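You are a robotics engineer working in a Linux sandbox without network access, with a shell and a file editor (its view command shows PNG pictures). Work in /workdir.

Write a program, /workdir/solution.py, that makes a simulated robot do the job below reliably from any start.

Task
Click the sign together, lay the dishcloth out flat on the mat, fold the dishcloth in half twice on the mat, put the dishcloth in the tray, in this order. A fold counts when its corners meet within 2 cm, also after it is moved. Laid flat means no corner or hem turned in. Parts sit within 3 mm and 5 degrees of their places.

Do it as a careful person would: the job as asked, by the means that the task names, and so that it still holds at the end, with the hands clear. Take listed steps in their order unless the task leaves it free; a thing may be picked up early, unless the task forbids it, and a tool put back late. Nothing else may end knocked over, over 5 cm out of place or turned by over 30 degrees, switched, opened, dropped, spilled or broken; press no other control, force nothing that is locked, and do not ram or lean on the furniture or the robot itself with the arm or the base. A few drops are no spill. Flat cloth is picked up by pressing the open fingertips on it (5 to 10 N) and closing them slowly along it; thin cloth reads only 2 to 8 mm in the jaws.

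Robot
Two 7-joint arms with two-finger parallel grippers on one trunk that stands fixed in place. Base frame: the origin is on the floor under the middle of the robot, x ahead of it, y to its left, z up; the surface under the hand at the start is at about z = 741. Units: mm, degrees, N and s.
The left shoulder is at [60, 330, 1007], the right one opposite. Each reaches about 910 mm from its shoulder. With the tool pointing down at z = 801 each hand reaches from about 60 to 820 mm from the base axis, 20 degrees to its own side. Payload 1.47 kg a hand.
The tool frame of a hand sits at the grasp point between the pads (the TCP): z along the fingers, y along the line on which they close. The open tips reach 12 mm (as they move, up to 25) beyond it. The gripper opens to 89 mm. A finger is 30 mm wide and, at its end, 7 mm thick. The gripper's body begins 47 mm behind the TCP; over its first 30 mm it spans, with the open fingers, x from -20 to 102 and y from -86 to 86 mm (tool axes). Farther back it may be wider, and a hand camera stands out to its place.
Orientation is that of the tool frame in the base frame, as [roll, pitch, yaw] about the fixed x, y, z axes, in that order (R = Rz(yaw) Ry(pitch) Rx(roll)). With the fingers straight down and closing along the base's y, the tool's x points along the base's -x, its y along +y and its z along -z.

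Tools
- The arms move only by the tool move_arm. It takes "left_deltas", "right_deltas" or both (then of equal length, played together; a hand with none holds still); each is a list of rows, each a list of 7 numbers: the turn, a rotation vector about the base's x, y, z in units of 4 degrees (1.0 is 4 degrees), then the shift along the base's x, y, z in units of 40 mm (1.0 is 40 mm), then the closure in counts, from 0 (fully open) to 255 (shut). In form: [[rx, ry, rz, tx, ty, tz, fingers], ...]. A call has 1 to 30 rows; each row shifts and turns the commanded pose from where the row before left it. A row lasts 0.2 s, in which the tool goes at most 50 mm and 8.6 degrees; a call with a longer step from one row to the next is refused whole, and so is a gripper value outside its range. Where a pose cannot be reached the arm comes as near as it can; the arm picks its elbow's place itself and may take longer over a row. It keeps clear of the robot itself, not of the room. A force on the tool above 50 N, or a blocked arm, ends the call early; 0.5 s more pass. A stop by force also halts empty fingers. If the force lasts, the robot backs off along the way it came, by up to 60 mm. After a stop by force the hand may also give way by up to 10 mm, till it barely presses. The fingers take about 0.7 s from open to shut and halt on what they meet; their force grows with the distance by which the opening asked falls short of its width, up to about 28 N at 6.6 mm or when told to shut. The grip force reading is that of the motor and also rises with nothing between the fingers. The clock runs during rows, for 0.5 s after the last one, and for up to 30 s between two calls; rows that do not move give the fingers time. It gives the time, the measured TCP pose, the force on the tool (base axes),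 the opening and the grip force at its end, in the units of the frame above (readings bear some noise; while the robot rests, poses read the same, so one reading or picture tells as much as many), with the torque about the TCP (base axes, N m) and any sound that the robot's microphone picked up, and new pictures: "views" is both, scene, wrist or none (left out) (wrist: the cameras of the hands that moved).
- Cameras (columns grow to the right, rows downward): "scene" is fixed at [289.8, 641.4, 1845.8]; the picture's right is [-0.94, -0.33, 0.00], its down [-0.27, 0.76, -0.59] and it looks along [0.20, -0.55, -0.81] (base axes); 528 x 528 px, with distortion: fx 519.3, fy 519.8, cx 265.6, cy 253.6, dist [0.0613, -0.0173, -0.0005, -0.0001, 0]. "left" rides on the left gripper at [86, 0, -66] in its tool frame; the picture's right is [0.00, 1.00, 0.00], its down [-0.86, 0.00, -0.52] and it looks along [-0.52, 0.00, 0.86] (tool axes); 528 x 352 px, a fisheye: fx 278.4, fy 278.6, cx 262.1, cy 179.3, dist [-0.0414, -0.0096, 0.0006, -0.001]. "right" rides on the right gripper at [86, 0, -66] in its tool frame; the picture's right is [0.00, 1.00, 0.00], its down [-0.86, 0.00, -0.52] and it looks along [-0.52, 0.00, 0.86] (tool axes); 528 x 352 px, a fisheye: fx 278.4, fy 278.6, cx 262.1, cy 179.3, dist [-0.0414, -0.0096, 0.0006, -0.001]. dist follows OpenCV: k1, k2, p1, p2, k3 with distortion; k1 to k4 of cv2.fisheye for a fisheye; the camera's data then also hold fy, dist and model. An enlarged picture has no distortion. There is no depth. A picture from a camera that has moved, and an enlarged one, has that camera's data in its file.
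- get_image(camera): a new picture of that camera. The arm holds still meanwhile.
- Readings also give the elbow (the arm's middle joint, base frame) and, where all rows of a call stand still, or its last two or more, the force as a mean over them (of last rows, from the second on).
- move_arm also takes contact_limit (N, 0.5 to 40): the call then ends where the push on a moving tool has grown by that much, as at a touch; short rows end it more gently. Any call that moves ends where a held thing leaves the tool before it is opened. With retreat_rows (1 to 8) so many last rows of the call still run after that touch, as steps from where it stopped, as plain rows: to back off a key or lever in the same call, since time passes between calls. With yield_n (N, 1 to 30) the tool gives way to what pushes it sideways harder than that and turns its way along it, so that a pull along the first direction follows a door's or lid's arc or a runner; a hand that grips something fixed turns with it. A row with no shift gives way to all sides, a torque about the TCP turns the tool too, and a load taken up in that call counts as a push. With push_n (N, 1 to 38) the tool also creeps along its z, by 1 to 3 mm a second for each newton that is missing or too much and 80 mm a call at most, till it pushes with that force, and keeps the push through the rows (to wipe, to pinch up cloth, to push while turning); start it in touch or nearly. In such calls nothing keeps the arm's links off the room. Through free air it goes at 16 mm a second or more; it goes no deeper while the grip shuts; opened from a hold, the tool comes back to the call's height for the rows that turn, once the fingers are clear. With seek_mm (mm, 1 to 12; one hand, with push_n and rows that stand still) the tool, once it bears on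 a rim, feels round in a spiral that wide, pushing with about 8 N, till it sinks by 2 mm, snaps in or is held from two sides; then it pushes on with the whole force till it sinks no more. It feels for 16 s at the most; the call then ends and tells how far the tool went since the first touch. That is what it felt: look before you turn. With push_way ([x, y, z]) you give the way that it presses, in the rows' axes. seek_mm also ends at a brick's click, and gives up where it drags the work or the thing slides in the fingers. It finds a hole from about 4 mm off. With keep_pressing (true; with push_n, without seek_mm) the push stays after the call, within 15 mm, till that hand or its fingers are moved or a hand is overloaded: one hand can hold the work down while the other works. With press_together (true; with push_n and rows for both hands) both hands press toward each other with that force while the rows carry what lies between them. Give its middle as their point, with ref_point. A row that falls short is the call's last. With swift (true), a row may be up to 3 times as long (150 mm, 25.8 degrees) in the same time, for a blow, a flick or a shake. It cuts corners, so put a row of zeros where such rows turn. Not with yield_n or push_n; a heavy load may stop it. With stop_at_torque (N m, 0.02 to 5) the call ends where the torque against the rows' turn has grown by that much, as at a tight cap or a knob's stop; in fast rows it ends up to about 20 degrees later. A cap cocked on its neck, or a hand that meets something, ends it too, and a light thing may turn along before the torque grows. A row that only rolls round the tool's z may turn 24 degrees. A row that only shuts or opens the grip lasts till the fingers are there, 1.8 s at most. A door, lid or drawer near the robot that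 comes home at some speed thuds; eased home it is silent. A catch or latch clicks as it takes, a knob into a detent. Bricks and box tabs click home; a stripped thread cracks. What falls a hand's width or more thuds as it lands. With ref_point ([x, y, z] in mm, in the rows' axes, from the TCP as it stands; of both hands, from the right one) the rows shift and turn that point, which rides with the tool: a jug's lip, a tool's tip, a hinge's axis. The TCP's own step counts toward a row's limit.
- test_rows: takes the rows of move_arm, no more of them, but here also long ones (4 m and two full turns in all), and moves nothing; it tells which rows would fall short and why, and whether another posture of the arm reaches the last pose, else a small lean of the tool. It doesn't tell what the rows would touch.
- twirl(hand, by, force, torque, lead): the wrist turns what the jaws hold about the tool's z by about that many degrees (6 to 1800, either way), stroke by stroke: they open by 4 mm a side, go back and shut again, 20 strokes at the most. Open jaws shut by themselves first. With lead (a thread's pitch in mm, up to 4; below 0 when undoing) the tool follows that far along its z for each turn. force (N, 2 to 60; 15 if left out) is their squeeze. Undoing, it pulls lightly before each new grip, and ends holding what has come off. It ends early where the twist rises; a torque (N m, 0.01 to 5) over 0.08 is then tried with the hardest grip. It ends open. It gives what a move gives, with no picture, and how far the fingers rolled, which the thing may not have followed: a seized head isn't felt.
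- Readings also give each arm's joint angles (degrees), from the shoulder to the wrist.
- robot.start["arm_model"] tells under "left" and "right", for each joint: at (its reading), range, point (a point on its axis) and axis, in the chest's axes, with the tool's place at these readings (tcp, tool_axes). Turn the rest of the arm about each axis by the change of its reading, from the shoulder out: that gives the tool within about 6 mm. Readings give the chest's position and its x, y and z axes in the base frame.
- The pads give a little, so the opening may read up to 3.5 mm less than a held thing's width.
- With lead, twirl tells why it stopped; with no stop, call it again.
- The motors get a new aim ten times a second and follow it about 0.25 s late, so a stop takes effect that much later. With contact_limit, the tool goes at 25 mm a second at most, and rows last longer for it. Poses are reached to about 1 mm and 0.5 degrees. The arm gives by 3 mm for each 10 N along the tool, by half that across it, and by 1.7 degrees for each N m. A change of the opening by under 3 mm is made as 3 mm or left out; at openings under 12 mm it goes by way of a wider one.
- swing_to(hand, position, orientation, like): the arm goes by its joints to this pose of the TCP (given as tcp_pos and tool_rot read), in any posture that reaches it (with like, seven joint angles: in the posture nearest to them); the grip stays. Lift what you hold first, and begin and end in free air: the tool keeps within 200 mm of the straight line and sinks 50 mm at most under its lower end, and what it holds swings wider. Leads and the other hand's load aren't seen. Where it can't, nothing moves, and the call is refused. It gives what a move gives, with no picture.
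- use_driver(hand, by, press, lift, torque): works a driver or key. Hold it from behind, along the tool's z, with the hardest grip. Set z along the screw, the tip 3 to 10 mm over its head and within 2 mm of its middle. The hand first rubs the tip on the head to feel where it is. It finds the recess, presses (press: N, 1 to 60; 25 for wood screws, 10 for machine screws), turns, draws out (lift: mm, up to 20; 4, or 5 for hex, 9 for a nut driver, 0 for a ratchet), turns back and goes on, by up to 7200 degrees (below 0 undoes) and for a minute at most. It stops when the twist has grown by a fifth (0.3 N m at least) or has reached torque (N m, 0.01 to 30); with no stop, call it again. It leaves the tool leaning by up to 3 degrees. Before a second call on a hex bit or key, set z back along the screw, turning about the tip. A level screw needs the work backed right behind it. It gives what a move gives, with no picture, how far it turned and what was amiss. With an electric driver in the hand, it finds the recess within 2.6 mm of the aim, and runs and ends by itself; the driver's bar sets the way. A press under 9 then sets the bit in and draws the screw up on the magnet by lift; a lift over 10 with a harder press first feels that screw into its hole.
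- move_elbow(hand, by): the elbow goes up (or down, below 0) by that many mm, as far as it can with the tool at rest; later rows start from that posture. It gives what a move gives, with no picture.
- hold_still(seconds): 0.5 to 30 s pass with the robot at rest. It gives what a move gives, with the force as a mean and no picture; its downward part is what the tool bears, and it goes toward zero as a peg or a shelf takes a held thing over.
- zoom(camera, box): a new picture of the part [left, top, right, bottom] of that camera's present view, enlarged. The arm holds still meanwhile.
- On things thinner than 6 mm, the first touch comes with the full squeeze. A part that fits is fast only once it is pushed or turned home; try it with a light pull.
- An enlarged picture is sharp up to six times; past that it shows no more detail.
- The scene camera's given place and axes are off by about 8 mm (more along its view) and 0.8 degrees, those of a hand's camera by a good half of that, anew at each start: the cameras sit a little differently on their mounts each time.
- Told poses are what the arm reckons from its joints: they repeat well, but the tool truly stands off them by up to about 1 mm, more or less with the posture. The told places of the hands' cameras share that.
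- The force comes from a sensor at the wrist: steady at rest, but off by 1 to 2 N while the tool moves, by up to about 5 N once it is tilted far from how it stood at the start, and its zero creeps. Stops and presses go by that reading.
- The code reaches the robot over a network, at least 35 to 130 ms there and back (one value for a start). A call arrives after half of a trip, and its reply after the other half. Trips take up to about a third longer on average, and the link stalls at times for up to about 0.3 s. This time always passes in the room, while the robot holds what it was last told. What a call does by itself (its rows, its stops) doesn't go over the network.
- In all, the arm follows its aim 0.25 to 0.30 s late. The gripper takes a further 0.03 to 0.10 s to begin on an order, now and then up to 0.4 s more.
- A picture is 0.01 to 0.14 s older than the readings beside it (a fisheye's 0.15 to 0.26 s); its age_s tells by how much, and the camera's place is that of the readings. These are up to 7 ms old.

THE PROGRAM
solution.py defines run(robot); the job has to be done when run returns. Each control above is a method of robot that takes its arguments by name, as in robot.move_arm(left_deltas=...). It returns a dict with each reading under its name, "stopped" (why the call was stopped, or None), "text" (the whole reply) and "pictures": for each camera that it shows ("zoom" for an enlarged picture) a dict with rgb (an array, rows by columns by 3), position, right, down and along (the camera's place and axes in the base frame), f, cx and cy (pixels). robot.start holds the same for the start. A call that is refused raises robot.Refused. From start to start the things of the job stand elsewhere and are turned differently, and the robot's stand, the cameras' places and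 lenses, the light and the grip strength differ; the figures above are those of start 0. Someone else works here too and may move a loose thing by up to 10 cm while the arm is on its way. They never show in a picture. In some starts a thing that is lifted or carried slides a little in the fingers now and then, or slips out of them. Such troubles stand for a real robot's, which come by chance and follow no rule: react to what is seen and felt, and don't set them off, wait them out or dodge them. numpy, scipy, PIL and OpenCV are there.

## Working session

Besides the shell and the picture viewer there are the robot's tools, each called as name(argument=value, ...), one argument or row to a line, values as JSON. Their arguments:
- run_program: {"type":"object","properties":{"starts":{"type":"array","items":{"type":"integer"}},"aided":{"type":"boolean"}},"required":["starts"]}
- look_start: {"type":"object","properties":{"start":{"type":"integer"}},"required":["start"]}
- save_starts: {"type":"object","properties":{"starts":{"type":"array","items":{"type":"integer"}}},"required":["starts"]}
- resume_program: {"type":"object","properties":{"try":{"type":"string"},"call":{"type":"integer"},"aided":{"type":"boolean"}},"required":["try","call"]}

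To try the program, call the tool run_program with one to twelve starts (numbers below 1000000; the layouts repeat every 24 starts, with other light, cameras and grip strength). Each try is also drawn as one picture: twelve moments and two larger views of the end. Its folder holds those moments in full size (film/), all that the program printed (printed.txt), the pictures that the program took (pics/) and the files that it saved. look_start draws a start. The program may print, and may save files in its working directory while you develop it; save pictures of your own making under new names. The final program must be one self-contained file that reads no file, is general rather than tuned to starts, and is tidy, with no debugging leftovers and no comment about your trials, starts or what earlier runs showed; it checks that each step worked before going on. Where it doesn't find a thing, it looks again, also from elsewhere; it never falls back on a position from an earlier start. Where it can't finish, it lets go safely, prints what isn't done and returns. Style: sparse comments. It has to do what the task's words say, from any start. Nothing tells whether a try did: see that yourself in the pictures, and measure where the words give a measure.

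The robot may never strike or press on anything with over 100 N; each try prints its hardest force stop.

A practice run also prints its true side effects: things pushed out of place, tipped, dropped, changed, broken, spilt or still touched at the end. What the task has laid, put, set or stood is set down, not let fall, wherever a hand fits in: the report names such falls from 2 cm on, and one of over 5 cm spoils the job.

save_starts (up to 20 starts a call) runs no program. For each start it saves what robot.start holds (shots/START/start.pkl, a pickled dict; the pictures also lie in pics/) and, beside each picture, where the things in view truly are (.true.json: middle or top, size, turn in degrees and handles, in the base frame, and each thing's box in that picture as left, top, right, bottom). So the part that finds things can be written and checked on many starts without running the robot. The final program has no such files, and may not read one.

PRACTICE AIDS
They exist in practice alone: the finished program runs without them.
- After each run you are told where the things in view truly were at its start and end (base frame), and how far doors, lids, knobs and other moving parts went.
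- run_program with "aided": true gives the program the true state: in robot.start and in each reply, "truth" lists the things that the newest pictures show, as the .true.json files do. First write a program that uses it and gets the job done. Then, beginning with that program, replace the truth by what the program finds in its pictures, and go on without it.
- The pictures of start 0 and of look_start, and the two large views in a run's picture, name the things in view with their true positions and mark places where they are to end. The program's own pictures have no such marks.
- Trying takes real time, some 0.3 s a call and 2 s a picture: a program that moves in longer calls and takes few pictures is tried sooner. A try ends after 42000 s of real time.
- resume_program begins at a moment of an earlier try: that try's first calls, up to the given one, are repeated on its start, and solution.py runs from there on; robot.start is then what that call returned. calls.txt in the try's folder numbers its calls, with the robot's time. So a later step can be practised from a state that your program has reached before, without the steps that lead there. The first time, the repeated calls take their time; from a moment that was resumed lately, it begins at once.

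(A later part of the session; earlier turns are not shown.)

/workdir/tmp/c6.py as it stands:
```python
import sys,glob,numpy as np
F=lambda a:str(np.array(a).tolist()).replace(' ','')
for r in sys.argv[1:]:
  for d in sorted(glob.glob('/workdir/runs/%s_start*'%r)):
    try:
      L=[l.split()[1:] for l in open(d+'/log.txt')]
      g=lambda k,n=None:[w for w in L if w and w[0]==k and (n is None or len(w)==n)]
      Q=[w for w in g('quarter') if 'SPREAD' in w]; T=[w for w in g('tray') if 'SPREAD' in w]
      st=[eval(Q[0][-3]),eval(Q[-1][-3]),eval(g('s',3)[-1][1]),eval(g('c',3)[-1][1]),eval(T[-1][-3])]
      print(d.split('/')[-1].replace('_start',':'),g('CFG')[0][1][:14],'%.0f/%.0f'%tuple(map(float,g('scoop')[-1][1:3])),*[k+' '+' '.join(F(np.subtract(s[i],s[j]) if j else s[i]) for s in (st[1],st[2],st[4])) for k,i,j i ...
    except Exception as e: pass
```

run_program(
  starts=[72,79,76,86,95,77,80,85,94,75,82,78],
  aided=true,
)

```text
start 72: the program ran to its end; ended at 310 s after 172 calls; force stops 0; side effects: none; picture: runs/154_start72/film.png
truly, at the start (base frame, mm): card frame middle [678.0, -317.0, 769.0], turned -164.0 degrees; offer card middle [693.0, 149.0, 778.0], turned -87.0 degrees; header clip middle [689.0, 272.0, 755.0], turned 82.0 degrees; sign post middle [685.0, -209.0, 749.0], turned 176.0 degrees; sign post middle [670.0, -111.0, 749.0], turned 98.0 degrees; dishcloth middle [458.0, 253.0, 739.0], its own corners [[316.0, 462.0, 741.0], [273.0, 199.0, 674.0], [592.0, 52.0, 742.0], [691.0, 315.0, 741.0]], 100% lying open; mat top [490.0, -100.0, 741.0], turned -90.0 degrees; show tray top [545.0, -543.0, 744.0], turned -80.0 degrees
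truly, at the end (base frame, mm): card frame middle [678.0, -317.0, 769.0], turned -164.0 degrees; offer card middle [693.0, 149.0, 778.0], turned -87.0 degrees; header clip middle [689.0, 272.0, 755.0], turned 82.0 degrees; sign post middle [685.0, -211.0, 749.0], turned -94.0 degrees; sign post middle [670.0, -111.0, 749.0], turned 98.0 degrees; dishcloth middle [564.0, -530.0, 750.0], its own corners [[602.0, -426.0, 764.0], [600.0, -424.0, 759.0], [607.0, -423.0, 758.0], [610.0, -427.0, 751.0]], 27% lying open; mat top [490.0, -100.0, 741.0], turned -90.0 degrees; show tray top [545.0, -543.0, 744.0], turned -80.0 degrees; tray middle [545.0, -543.0, 771.0], turned -80.0 degrees

start 79: the program ran to its end; ended at 269 s after 152 calls; force stops 0; side effects: none; picture: runs/154_start79/film.png
truly, at the start (base frame, mm): card frame middle [712.0, -244.0, 768.0], turned 175.0 degrees; offer card middle [581.0, 219.0, 778.0], turned -60.0 degrees; header clip middle [592.0, 334.0, 755.0], turned -137.0 degrees; sign post middle [651.0, -147.0, 749.0], turned -98.0 degrees; sign post middle [597.0, -94.0, 749.0], turned 95.0 degrees; dishcloth middle [361.0, 337.0, 739.0], its own corners [[212.0, 542.0, 741.0], [173.0, 276.0, 679.0], [502.0, 141.0, 742.0], [592.0, 407.0, 741.0]], 100% lying open; mat top [390.0, -50.0, 741.0], turned -90.0 degrees; show tray top [499.0, -434.0, 744.0], turned -95.0 degrees; card block middle [579.0, 218.0, 750.0], turned -60.0 degrees; sign foot middle [615.0, 50.0, 752.0], turned -90.0 degrees; leaflet middle [812.0, 90.0, 873.0], turned -90.0 degrees
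truly, at the end (base frame, mm): card frame middle [712.0, -244.0, 768.0], turned 175.0 degrees; offer card middle [581.0, 219.0, 778.0], turned -60.0 degrees; header clip middle [585.0, 335.0, 755.0], turned -144.0 degrees; sign post middle [651.0, -147.0, 749.0], turned -98.0 degrees; sign post middle [597.0, -94.0, 749.0], turned 95.0 degrees; dishcloth middle [429.0, -419.0, 750.0], its own corners [[495.0, -327.0, 764.0], [498.0, -331.0, 753.0], [484.0, -320.0, 763.0], [487.0, -324.0, 755.0]], 26% lying open; mat top [390.0, -50.0, 741.0], turned -90.0 degrees; show tray top [499.0, -434.0, 744.0], turned -95.0 degrees; tray middle [499.0, -434.0, 771.0], turned -95.0 degrees

start 76: the program ran to its end; ended at 295 s after 168 calls; force stops 0; side effects: none; picture: runs/154_start76/film.png
truly, at the start (base frame, mm): card frame middle [619.0, -209.0, 769.0], turned 18.0 degrees; offer card middle [644.0, 78.0, 778.0], turned -92.0 degrees; header clip middle [706.0, 148.0, 755.0], turned 96.0 degrees; sign post middle [659.0, -328.0, 749.0], turned 115.0 degrees; sign post middle [742.0, -320.0, 749.0], turned -153.0 degrees; dishcloth middle [402.0, 270.0, 739.0], its own corners [[249.0, 472.0, 741.0], [223.0, 204.0, 671.0], [547.0, 77.0, 742.0], [631.0, 345.0, 741.0]], 100% lying open; mat top [440.0, -150.0, 741.0], turned -90.0 degrees; show tray top [490.0, -585.0, 744.0], turned -92.0 degrees
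truly, at the end (base frame, mm): card frame middle [619.0, -209.0, 769.0], turned 18.0 degrees; offer card middle [644.0, 78.0, 778.0], turned -92.0 degrees; header clip middle [706.0, 148.0, 755.0], turned 96.0 degrees; sign post middle [659.0, -328.0, 749.0], turned 115.0 degrees; sign post middle [742.0, -320.0, 749.0], turned -153.0 degrees; dishcloth middle [429.0, -570.0, 750.0], its own corners [[504.0, -481.0, 759.0], [507.0, -490.0, 749.0], [496.0, -477.0, 754.0], [499.0, -479.0, 751.0]], 26% lying open; mat top [440.0, -150.0, 741.0], turned -90.0 degrees; show tray top [490.0, -585.0, 744.0], turned -92.0 degrees; tray middle [490.0, -585.0, 771.0], turned -92.0 degrees

start 86: the program ran to its end; ended at 265 s after 151 calls; force stops 0; side effects: none; picture: runs/154_start86/film.png
truly, at the start (base frame, mm): card frame middle [751.0, -263.0, 768.0], turned -141.0 degrees; offer card middle [763.0, 161.0, 778.0], turned -71.0 degrees; header clip middle [779.0, 326.0, 755.0], turned -79.0 degrees; sign post middle [690.0, 205.0, 749.0], turned -34.0 degrees; sign post middle [721.0, -60.0, 749.0], turned 54.0 degrees; dishcloth middle [510.0, 308.0, 739.0], its own corners [[378.0, 523.0, 741.0], [322.0, 264.0, 675.0], [637.0, 106.0, 742.0], [741.0, 358.0, 741.0]], 100% lying open; mat top [540.0, -50.0, 741.0], turned -90.0 degrees; show tray top [629.0, -493.0, 744.0], turned -84.0 degrees
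truly, at the end (base frame, mm): card frame middle [751.0, -263.0, 768.0], turned -141.0 degrees; offer card middle [763.0, 161.0, 778.0], turned -71.0 degrees; header clip middle [779.0, 326.0, 755.0], turned -79.0 degrees; sign post middle [690.0, 205.0, 749.0], turned -34.0 degrees; sign post middle [721.0, -60.0, 749.0], turned 54.0 degrees; dishcloth middle [554.0, -486.0, 751.0], its own corners [[605.0, -388.0, 766.0], [602.0, -387.0, 760.0], [608.0, -384.0, 760.0], [609.0, -387.0, 753.0]], 27% lying open; mat top [540.0, -50.0, 741.0], turned -90.0 degrees; show tray top [629.0, -493.0, 744.0], turned -84.0 degrees; tray middle [629.0, -493.0, 771.0], turned -84.0 degrees

start 95: the program ran to its end; ended at 296 s after 163 calls; force stops 0; side effects: none; picture: runs/154_start95/film.png
truly, at the start (base frame, mm): card frame middle [769.0, -265.0, 768.0], turned -172.0 degrees; offer card middle [757.0, 193.0, 778.0], turned -61.0 degrees; header clip middle [639.0, 404.0, 755.0], turned -21.0 degrees; sign post middle [698.0, -104.0, 749.0], turned 169.0 degrees; sign post middle [768.0, 85.0, 749.0], turned 62.0 degrees; dishcloth middle [460.0, 263.0, 740.0], its own corners [[267.0, 393.0, 703.0], [269.0, 113.0, 731.0], [666.0, 141.0, 741.0], [633.0, 399.0, 772.0]], 100% lying open; mat top [490.0, -50.0, 741.0], turned -90.0 degrees; show tray top [537.0, -486.0, 744.0], turned -103.0 degrees; tray middle [537.0, -486.0, 771.0], turned -103.0 degrees; card block middle [756.0, 192.0, 750.0], turned -61.0 degrees; sign foot middle [715.0, 50.0, 752.0], turned -90.0 degrees
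truly, at the end (base frame, mm): card frame middle [769.0, -265.0, 768.0], turned -172.0 degrees; offer card middle [757.0, 193.0, 778.0], turned -61.0 degrees; header clip middle [639.0, 404.0, 755.0], turned -21.0 degrees; sign post middle [698.0, -104.0, 749.0], turned 169.0 degrees; sign post middle [768.0, 85.0, 749.0], turned 62.0 degrees; dishcloth middle [468.0, -460.0, 751.0], its own corners [[542.0, -372.0, 762.0], [538.0, -372.0, 760.0], [542.0, -374.0, 759.0], [544.0, -378.0, 752.0]], 26% lying open; mat top [490.0, -50.0, 741.0], turned -90.0 degrees; show tray top [537.0, -486.0, 744.0], turned -103.0 degrees; tray middle [537.0, -486.0, 771.0], turned -103.0 degrees

start 77: the program ran to its end; ended at 263 s after 151 calls; force stops 0; side effects: none; picture: runs/154_start77/film.png
truly, at the start (base frame, mm): card frame middle [683.0, -55.0, 768.0], turned -178.0 degrees; offer card middle [697.0, 162.0, 778.0], turned -103.0 degrees; header clip middle [634.0, 251.0, 755.0], turned 95.0 degrees; sign post middle [738.0, -223.0, 749.0], turned 125.0 degrees; sign post middle [677.0, -166.0, 749.0], turned -86.0 degrees; dishcloth middle [400.0, 307.0, 739.0], its own corners [[221.0, 406.0, 675.0], [227.0, 132.0, 738.0], [622.0, 213.0, 741.0], [561.0, 488.0, 741.0]], 100% lying open; mat top [440.0, -50.0, 741.0], turned -90.0 degrees; show tray top [524.0, -487.0, 744.0], turned -81.0 degrees; sign foot middle [665.0, 50.0, 752.0], turned -90.0 degrees; card block middle [696.0, 162.0, 750.0], turned -103.0 degrees; tray middle [524.0, -487.0, 771.0], turned -81.0 degrees
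truly, at the end (base frame, mm): card frame middle [683.0, -55.0, 768.0], turned -178.0 degrees; offer card middle [697.0, 162.0, 778.0], turned -103.0 degrees; header clip middle [634.0, 251.0, 755.0], turned 95.0 degrees; sign post middle [738.0, -223.0, 749.0], turned 125.0 degrees; sign post middle [677.0, -166.0, 749.0], turned -86.0 degrees; dishcloth middle [517.0, -475.0, 750.0], its own corners [[567.0, -371.0, 758.0], [568.0, -377.0, 754.0], [558.0, -367.0, 765.0], [561.0, -371.0, 758.0]], 27% lying open; mat top [440.0, -50.0, 741.0], turned -90.0 degrees; show tray top [524.0, -487.0, 744.0], turned -81.0 degrees; tray middle [524.0, -487.0, 771.0], turned -81.0 degrees

start 80: the program ran to its end; ended at 377 s after 203 calls; force stops 0; side effects: none; picture: runs/154_start80/film.png
truly, at the start (base frame, mm): card frame middle [684.0, -127.0, 768.0], turned -114.0 degrees; offer card middle [679.0, 257.0, 778.0], turned -88.0 degrees; header clip middle [702.0, 403.0, 755.0], turned 6.0 degrees; sign post middle [610.0, 261.0, 749.0], turned -27.0 degrees; sign post middle [803.0, -183.0, 749.0], turned 130.0 degrees; dishcloth middle [409.0, 314.0, 740.0], its own corners [[273.0, 526.0, 741.0], [222.0, 265.0, 677.0], [545.0, 121.0, 742.0], [633.0, 347.0, 741.0]], 97% lying open; mat top [440.0, 0.0, 741.0], turned -90.0 degrees; show tray top [522.0, -421.0, 744.0], turned -87.0 degrees; card block middle [677.0, 256.0, 750.0], turned -88.0 degrees; sign foot middle [665.0, 100.0, 752.0], turned -90.0 degrees; tray middle [522.0, -421.0, 771.0], turned -87.0 degrees
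truly, at the end (base frame, mm): card frame middle [684.0, -127.0, 768.0], turned -114.0 degrees; offer card middle [679.0, 257.0, 778.0], turned -88.0 degrees; header clip middle [702.0, 403.0, 755.0], turned 6.0 degrees; sign post middle [610.0, 261.0, 749.0], turned -27.0 degrees; sign post middle [803.0, -183.0, 749.0], turned 130.0 degrees; dishcloth middle [466.0, -415.0, 751.0], its own corners [[523.0, -315.0, 759.0], [521.0, -315.0, 752.0], [523.0, -314.0, 751.0], [523.0, -317.0, 745.0]], 25% lying open; mat top [440.0, 0.0, 741.0], turned -90.0 degrees; show tray top [522.0, -421.0, 744.0], turned -87.0 degrees; tray middle [522.0, -421.0, 771.0], turned -87.0 degrees

start 85: the program ran to its end; ended at 324 s after 175 calls; force stops 0; side effects: none; picture: runs/154_start85/film.png
truly, at the start (base frame, mm): card frame middle [709.0, -202.0, 768.0], turned -128.0 degrees; offer card middle [615.0, 223.0, 778.0], turned -64.0 degrees; header clip middle [547.0, 405.0, 755.0], turned 57.0 degrees; sign post middle [599.0, -66.0, 775.0], turned -109.0 degrees; sign post middle [591.0, -142.0, 749.0], turned -141.0 degrees; dishcloth middle [373.0, 349.0, 742.0], its own corners [[222.0, 549.0, 741.0], [165.0, 282.0, 697.0], [521.0, 160.0, 742.0], [585.0, 426.0, 751.0]], 100% lying open; mat top [390.0, -50.0, 741.0], turned -90.0 degrees; show tray top [501.0, -437.0, 744.0], turned -84.0 degrees; card block middle [613.0, 223.0, 750.0], turned -64.0 degrees; sign foot middle [615.0, 50.0, 752.0], turned -90.0 degrees; tray middle [501.0, -437.0, 771.0], turned -84.0 degrees; leaflet middle [774.0, 87.0, 873.0], turned -91.0 degrees
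truly, at the end (base frame, mm): card frame middle [709.0, -202.0, 768.0], turned -128.0 degrees; offer card middle [615.0, 223.0, 778.0], turned -64.0 degrees; header clip middle [547.0, 405.0, 755.0], turned 57.0 degrees; sign post middle [599.0, -66.0, 775.0], turned -109.0 degrees; sign post middle [591.0, -142.0, 749.0], turned -141.0 degrees; dishcloth middle [438.0, -432.0, 750.0], its own corners [[486.0, -329.0, 761.0], [483.0, -328.0, 758.0], [488.0, -328.0, 757.0], [490.0, -330.0, 752.0]], 26% lying open; mat top [390.0, -50.0, 741.0], turned -90.0 degrees; show tray top [501.0, -437.0, 744.0], turned -84.0 degrees; tray middle [501.0, -437.0, 771.0], turned -84.0 degrees

start 94: the program ran to its end; ended at 282 s after 155 calls; force stops 0; side effects: none; picture: runs/154_start94/film.png
truly, at the start (base frame, mm): card frame middle [702.0, -204.0, 768.0], turned -170.0 degrees; offer card middle [639.0, 302.0, 778.0], turned -62.0 degrees; header clip middle [679.0, 409.0, 755.0], turned 107.0 degrees; sign post middle [761.0, -99.0, 749.0], turned -139.0 degrees; sign post middle [645.0, -81.0, 749.0], turned -127.0 degrees; dishcloth middle [405.0, 338.0, 739.0], its own corners [[227.0, 515.0, 731.0], [223.0, 237.0, 686.0], [576.0, 168.0, 742.0], [620.0, 446.0, 741.0]], 100% lying open; mat top [440.0, 0.0, 741.0], turned -90.0 degrees; show tray top [540.0, -423.0, 744.0], turned -98.0 degrees; card block middle [637.0, 301.0, 750.0], turned -62.0 degrees; tray middle [540.0, -423.0, 771.0], turned -98.0 degrees; sign foot middle [665.0, 100.0, 752.0], turned -90.0 degrees
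truly, at the end (base frame, mm): card frame middle [702.0, -204.0, 768.0], turned -170.0 degrees; offer card middle [639.0, 302.0, 778.0], turned -62.0 degrees; header clip middle [679.0, 409.0, 755.0], turned 107.0 degrees; sign post middle [761.0, -99.0, 749.0], turned -139.0 degrees; sign post middle [645.0, -81.0, 749.0], turned -127.0 degrees; dishcloth middle [473.0, -401.0, 750.0], its own corners [[537.0, -311.0, 766.0], [537.0, -314.0, 759.0], [537.0, -307.0, 768.0], [538.0, -309.0, 761.0]], 26% lying open; mat top [440.0, 0.0, 741.0], turned -90.0 degrees; show tray top [540.0, -423.0, 744.0], turned -98.0 degrees; tray middle [540.0, -423.0, 771.0], turned -98.0 degrees

start 75: the program ran to its end; ended at 311 s after 170 calls; force stops 0; side effects: none; picture: runs/154_start75/film.png
truly, at the start (base frame, mm): card frame middle [620.0, -316.0, 769.0], turned -156.0 degrees; offer card middle [679.0, 106.0, 778.0], turned -88.0 degrees; header clip middle [637.0, 122.0, 755.0], turned -90.0 degrees; sign post middle [657.0, -143.0, 749.0], turned 165.0 degrees; sign post middle [663.0, -226.0, 749.0], turned -94.0 degrees; dishcloth middle [408.0, 213.0, 740.0], its own corners [[218.0, 345.0, 702.0], [217.0, 64.0, 725.0], [614.0, 87.0, 741.0], [593.0, 368.0, 741.0]], 100% lying open; mat top [440.0, -150.0, 741.0], turned -90.0 degrees; show tray top [544.0, -545.0, 744.0], turned -101.0 degrees; card block middle [677.0, 106.0, 750.0], turned -88.0 degrees; sign foot middle [665.0, -50.0, 752.0], turned -90.0 degrees; leaflet middle [838.0, -18.0, 873.0], turned -98.0 degrees
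truly, at the end (base frame, mm): card frame middle [620.0, -316.0, 769.0], turned -156.0 degrees; offer card middle [679.0, 106.0, 778.0], turned -88.0 degrees; header clip middle [637.0, 122.0, 755.0], turned -90.0 degrees; sign post middle [657.0, -143.0, 749.0], turned 165.0 degrees; sign post middle [663.0, -226.0, 749.0], turned -94.0 degrees; dishcloth middle [470.0, -517.0, 752.0], its own corners [[531.0, -427.0, 770.0], [529.0, -428.0, 766.0], [533.0, -427.0, 765.0], [535.0, -430.0, 759.0]], 25% lying open; mat top [440.0, -150.0, 741.0], turned -90.0 degrees; show tray top [544.0, -545.0, 744.0], turned -101.0 degrees; tray middle [544.0, -545.0, 771.0], turned -101.0 degrees

start 82: the program ran to its end; ended at 266 s after 154 calls; force stops 0; side effects: none; picture: runs/154_start82/film.png
truly, at the start (base frame, mm): card frame middle [700.0, -240.0, 768.0], turned -79.0 degrees; offer card middle [743.0, 162.0, 778.0], turned -100.0 degrees; header clip middle [721.0, 269.0, 755.0], turned -3.0 degrees; sign post middle [676.0, -98.0, 750.0], turned -20.0 degrees; sign post middle [767.0, -70.0, 749.0], turned 109.0 degrees; dishcloth middle [461.0, 312.0, 740.0], its own corners [[267.0, 431.0, 698.0], [274.0, 153.0, 736.0], [673.0, 198.0, 741.0], [637.0, 477.0, 741.0]], 100% lying open; mat top [490.0, -50.0, 741.0], turned -90.0 degrees; show tray top [592.0, -472.0, 744.0], turned -91.0 degrees; sign foot middle [715.0, 50.0, 752.0], turned -90.0 degrees
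truly, at the end (base frame, mm): card frame middle [700.0, -240.0, 768.0], turned -79.0 degrees; offer card middle [743.0, 162.0, 778.0], turned -100.0 degrees; header clip middle [721.0, 269.0, 755.0], turned -3.0 degrees; sign post middle [676.0, -98.0, 750.0], turned -20.0 degrees; sign post middle [767.0, -70.0, 749.0], turned 109.0 degrees; dishcloth middle [518.0, -456.0, 751.0], its own corners [[582.0, -363.0, 764.0], [575.0, -360.0, 763.0], [578.0, -360.0, 762.0], [582.0, -364.0, 755.0]], 26% lying open; mat top [490.0, -50.0, 741.0], turned -90.0 degrees; show tray top [592.0, -472.0, 744.0], turned -91.0 degrees; tray middle [592.0, -472.0, 772.0], turned -91.0 degrees

start 78: the program ran to its end; ended at 287 s after 159 calls; force stops 0; side effects: none; picture: runs/154_start78/film.png
truly, at the start (base frame, mm): card frame middle [730.0, -184.0, 768.0], turned 11.0 degrees; offer card middle [705.0, 273.0, 778.0], turned -88.0 degrees; header clip middle [632.0, 271.0, 755.0], turned 58.0 degrees; sign post middle [732.0, 163.0, 749.0], turned -108.0 degrees; sign post middle [698.0, 32.0, 749.0], turned -12.0 degrees; dishcloth middle [421.0, 375.0, 740.0], its own corners [[241.0, 553.0, 741.0], [213.0, 275.0, 709.0], [593.0, 205.0, 742.0], [638.0, 483.0, 741.0]], 100% lying open; mat top [440.0, 50.0, 741.0], turned -90.0 degrees; show tray top [475.0, -394.0, 744.0], turned -90.0 degrees; tray middle [475.0, -394.0, 771.0], turned -90.0 degrees; sign foot middle [665.0, 150.0, 752.0], turned -90.0 degrees; card block middle [703.0, 273.0, 750.0], turned -88.0 degrees
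truly, at the end (base frame, mm): card frame middle [730.0, -184.0, 768.0], turned 11.0 degrees; offer card middle [705.0, 273.0, 778.0], turned -88.0 degrees; header clip middle [632.0, 271.0, 755.0], turned 58.0 degrees; sign post middle [732.0, 163.0, 749.0], turned -108.0 degrees; sign post middle [698.0, 32.0, 749.0], turned -12.0 degrees; dishcloth middle [446.0, -380.0, 750.0], its own corners [[503.0, -284.0, 762.0], [504.0, -286.0, 759.0], [507.0, -283.0, 760.0], [508.0, -285.0, 756.0]], 26% lying open; mat top [440.0, 50.0, 741.0], turned -90.0 degrees; show tray top [475.0, -394.0, 744.0], turned -90.0 degrees; tray middle [475.0, -394.0, 771.0], turned -90.0 degrees
```

```bash
cd /workdir && python3 tmp/c6.py 154; for s in 72 79 76 77 80; do grep -E "^#[0-9]+ w " runs/154_start$s/log.txt | awk '{printf "%s ", $3}'; echo; done; grep -h FAILED runs/154_*/log.txt | cut -c1-100
```

```text
154:72 ln=-35 7/3 c0 [-1,-3,-1] [-2,-4,-1] [-2,-5,-7] c2 [9,-3,2] [8,-3,2] [7,1,1] c32 [3,-3,10] [2,-5,10] [-1,-3,5] 15
154:75 ln=-35,iron=8 4/4 c0 [0,-4,-1] [-1,-4,-1] [-2,-3,-6] c2 [3,-2,2] [2,-3,2] [4,-1,1] c32 [1,3,7] [1,1,8] [-2,1,4] 12
154:76 ln=-35 6/6 c0 [-2,0,-1] [-2,0,-1] [-3,-2,-3] c2 [-1,0,2] [-4,-4,1] [-12,-12,-5] c32 [9,11,6] [6,8,8] [4,9,10] 18
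154:77 ln=-35 7/5 c0 [0,-5,-1] [0,-4,-2] [-2,-5,-7] c2 [0,-6,2] [-3,-12,1] [-8,-12,-11] c32 [8,9,4] [1,3,3] [0,6,4] 18
154:78 ln=-15 4/4 c0 [2,-5,-1] [1,-5,-1] [-1,-2,-4] c2 [3,0,2] [3,-1,2] [3,-3,-1] c32 [5,0,8] [4,-1,8] [1,2,3] 8
154:79 ln=-35 12/6 c0 [-1,-2,-1] [-2,-2,-1] [-3,-4,-8] c2 [1,-1,2] [-2,-5,2] [-14,-11,-10] c32 [9,7,10] [5,4,11] [3,4,11] 20
154:80 ln=-35,iron=8 4/3 c0 [1,-6,-2] [0,-5,-2] [0,-3,-6] c2 [1,-3,1] [1,-4,1] [2,-1,1] c32 [0,0,10] [-1,0,10] [-2,0,7] 14
154:82 ln=-35 4/4 c0 [1,-4,-2] [0,-4,-2] [-4,-4,-7] c2 [3,5,0] [3,4,0] [3,0,1] c32 [1,-3,10] [-2,-6,11] [-7,-3,1] 11
154:85 ln=-35,iron=8 3/3 c0 [-1,-4,-1] [-2,-5,-1] [-2,-2,-5] c2 [5,1,2] [4,0,2] [5,1,1] c32 [-2,2,8] [-1,-1,8] [-3,-2,3] 10
154:86 ln=-15 4/4 c0 [1,-6,-1] [1,-7,-1] [-1,-3,-7] c2 [5,0,2] [5,-2,2] [6,-2,0] c32 [5,2,9] [2,-1,10] [-2,-2,6] 14
154:94 ln=-15 5/5 c0 [0,-5,-1] [0,-5,-1] [-1,-2,-7] c2 [4,-5,2] [3,-7,2] [0,-7,-9] c32 [6,9,6] [1,3,6] [0,3,7] 11
154:95 ln=-35,iron=8 4/4 c0 [0,-6,-1] [-1,-5,-1] [-2,-4,-7] c2 [5,-3,2] [4,-3,2] [4,2,1] c32 [-2,3,3] [-2,1,3] [-4,0,2] 12
[[-1,-3,-1],[9,-2,2],[11,-5,12]] [[-1,-3,-1],[10,-2,2],[11,-4,12]] [[-2,-5,-7],[7,1,1],[7,-1,6]] 
[[-1,-2,-1],[-1,-5,1],[4,0,12]] [[-2,-3,-1],[-2,-5,1],[4,1,12]] [[-2,-4,-7],[-12,-13,-9],[-10,-9,2]] 
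[[-2,-1,-1],[-5,-10,2],[0,-1,8]] [[-1,-1,-1],[-5,-10,2],[0,-1,8]] [[-3,-2,-3],[-11,-13,-5],[-8,-4,5]] 
[[0,-5,-2],[-4,-17,1],[-3,-13,3]] [[0,-5,-2],[-3,-17,1],[-2,-13,3]] [[-2,-5,-7],[-7,-12,-11],[-8,-6,-7]] 
[[1,-5,-2],[2,-4,1],[2,-4,10]] [[1,-5,-2],[1,-4,1],[1,-4,10]] [[1,-4,-6],[2,-2,1],[0,-1,7]] 
```

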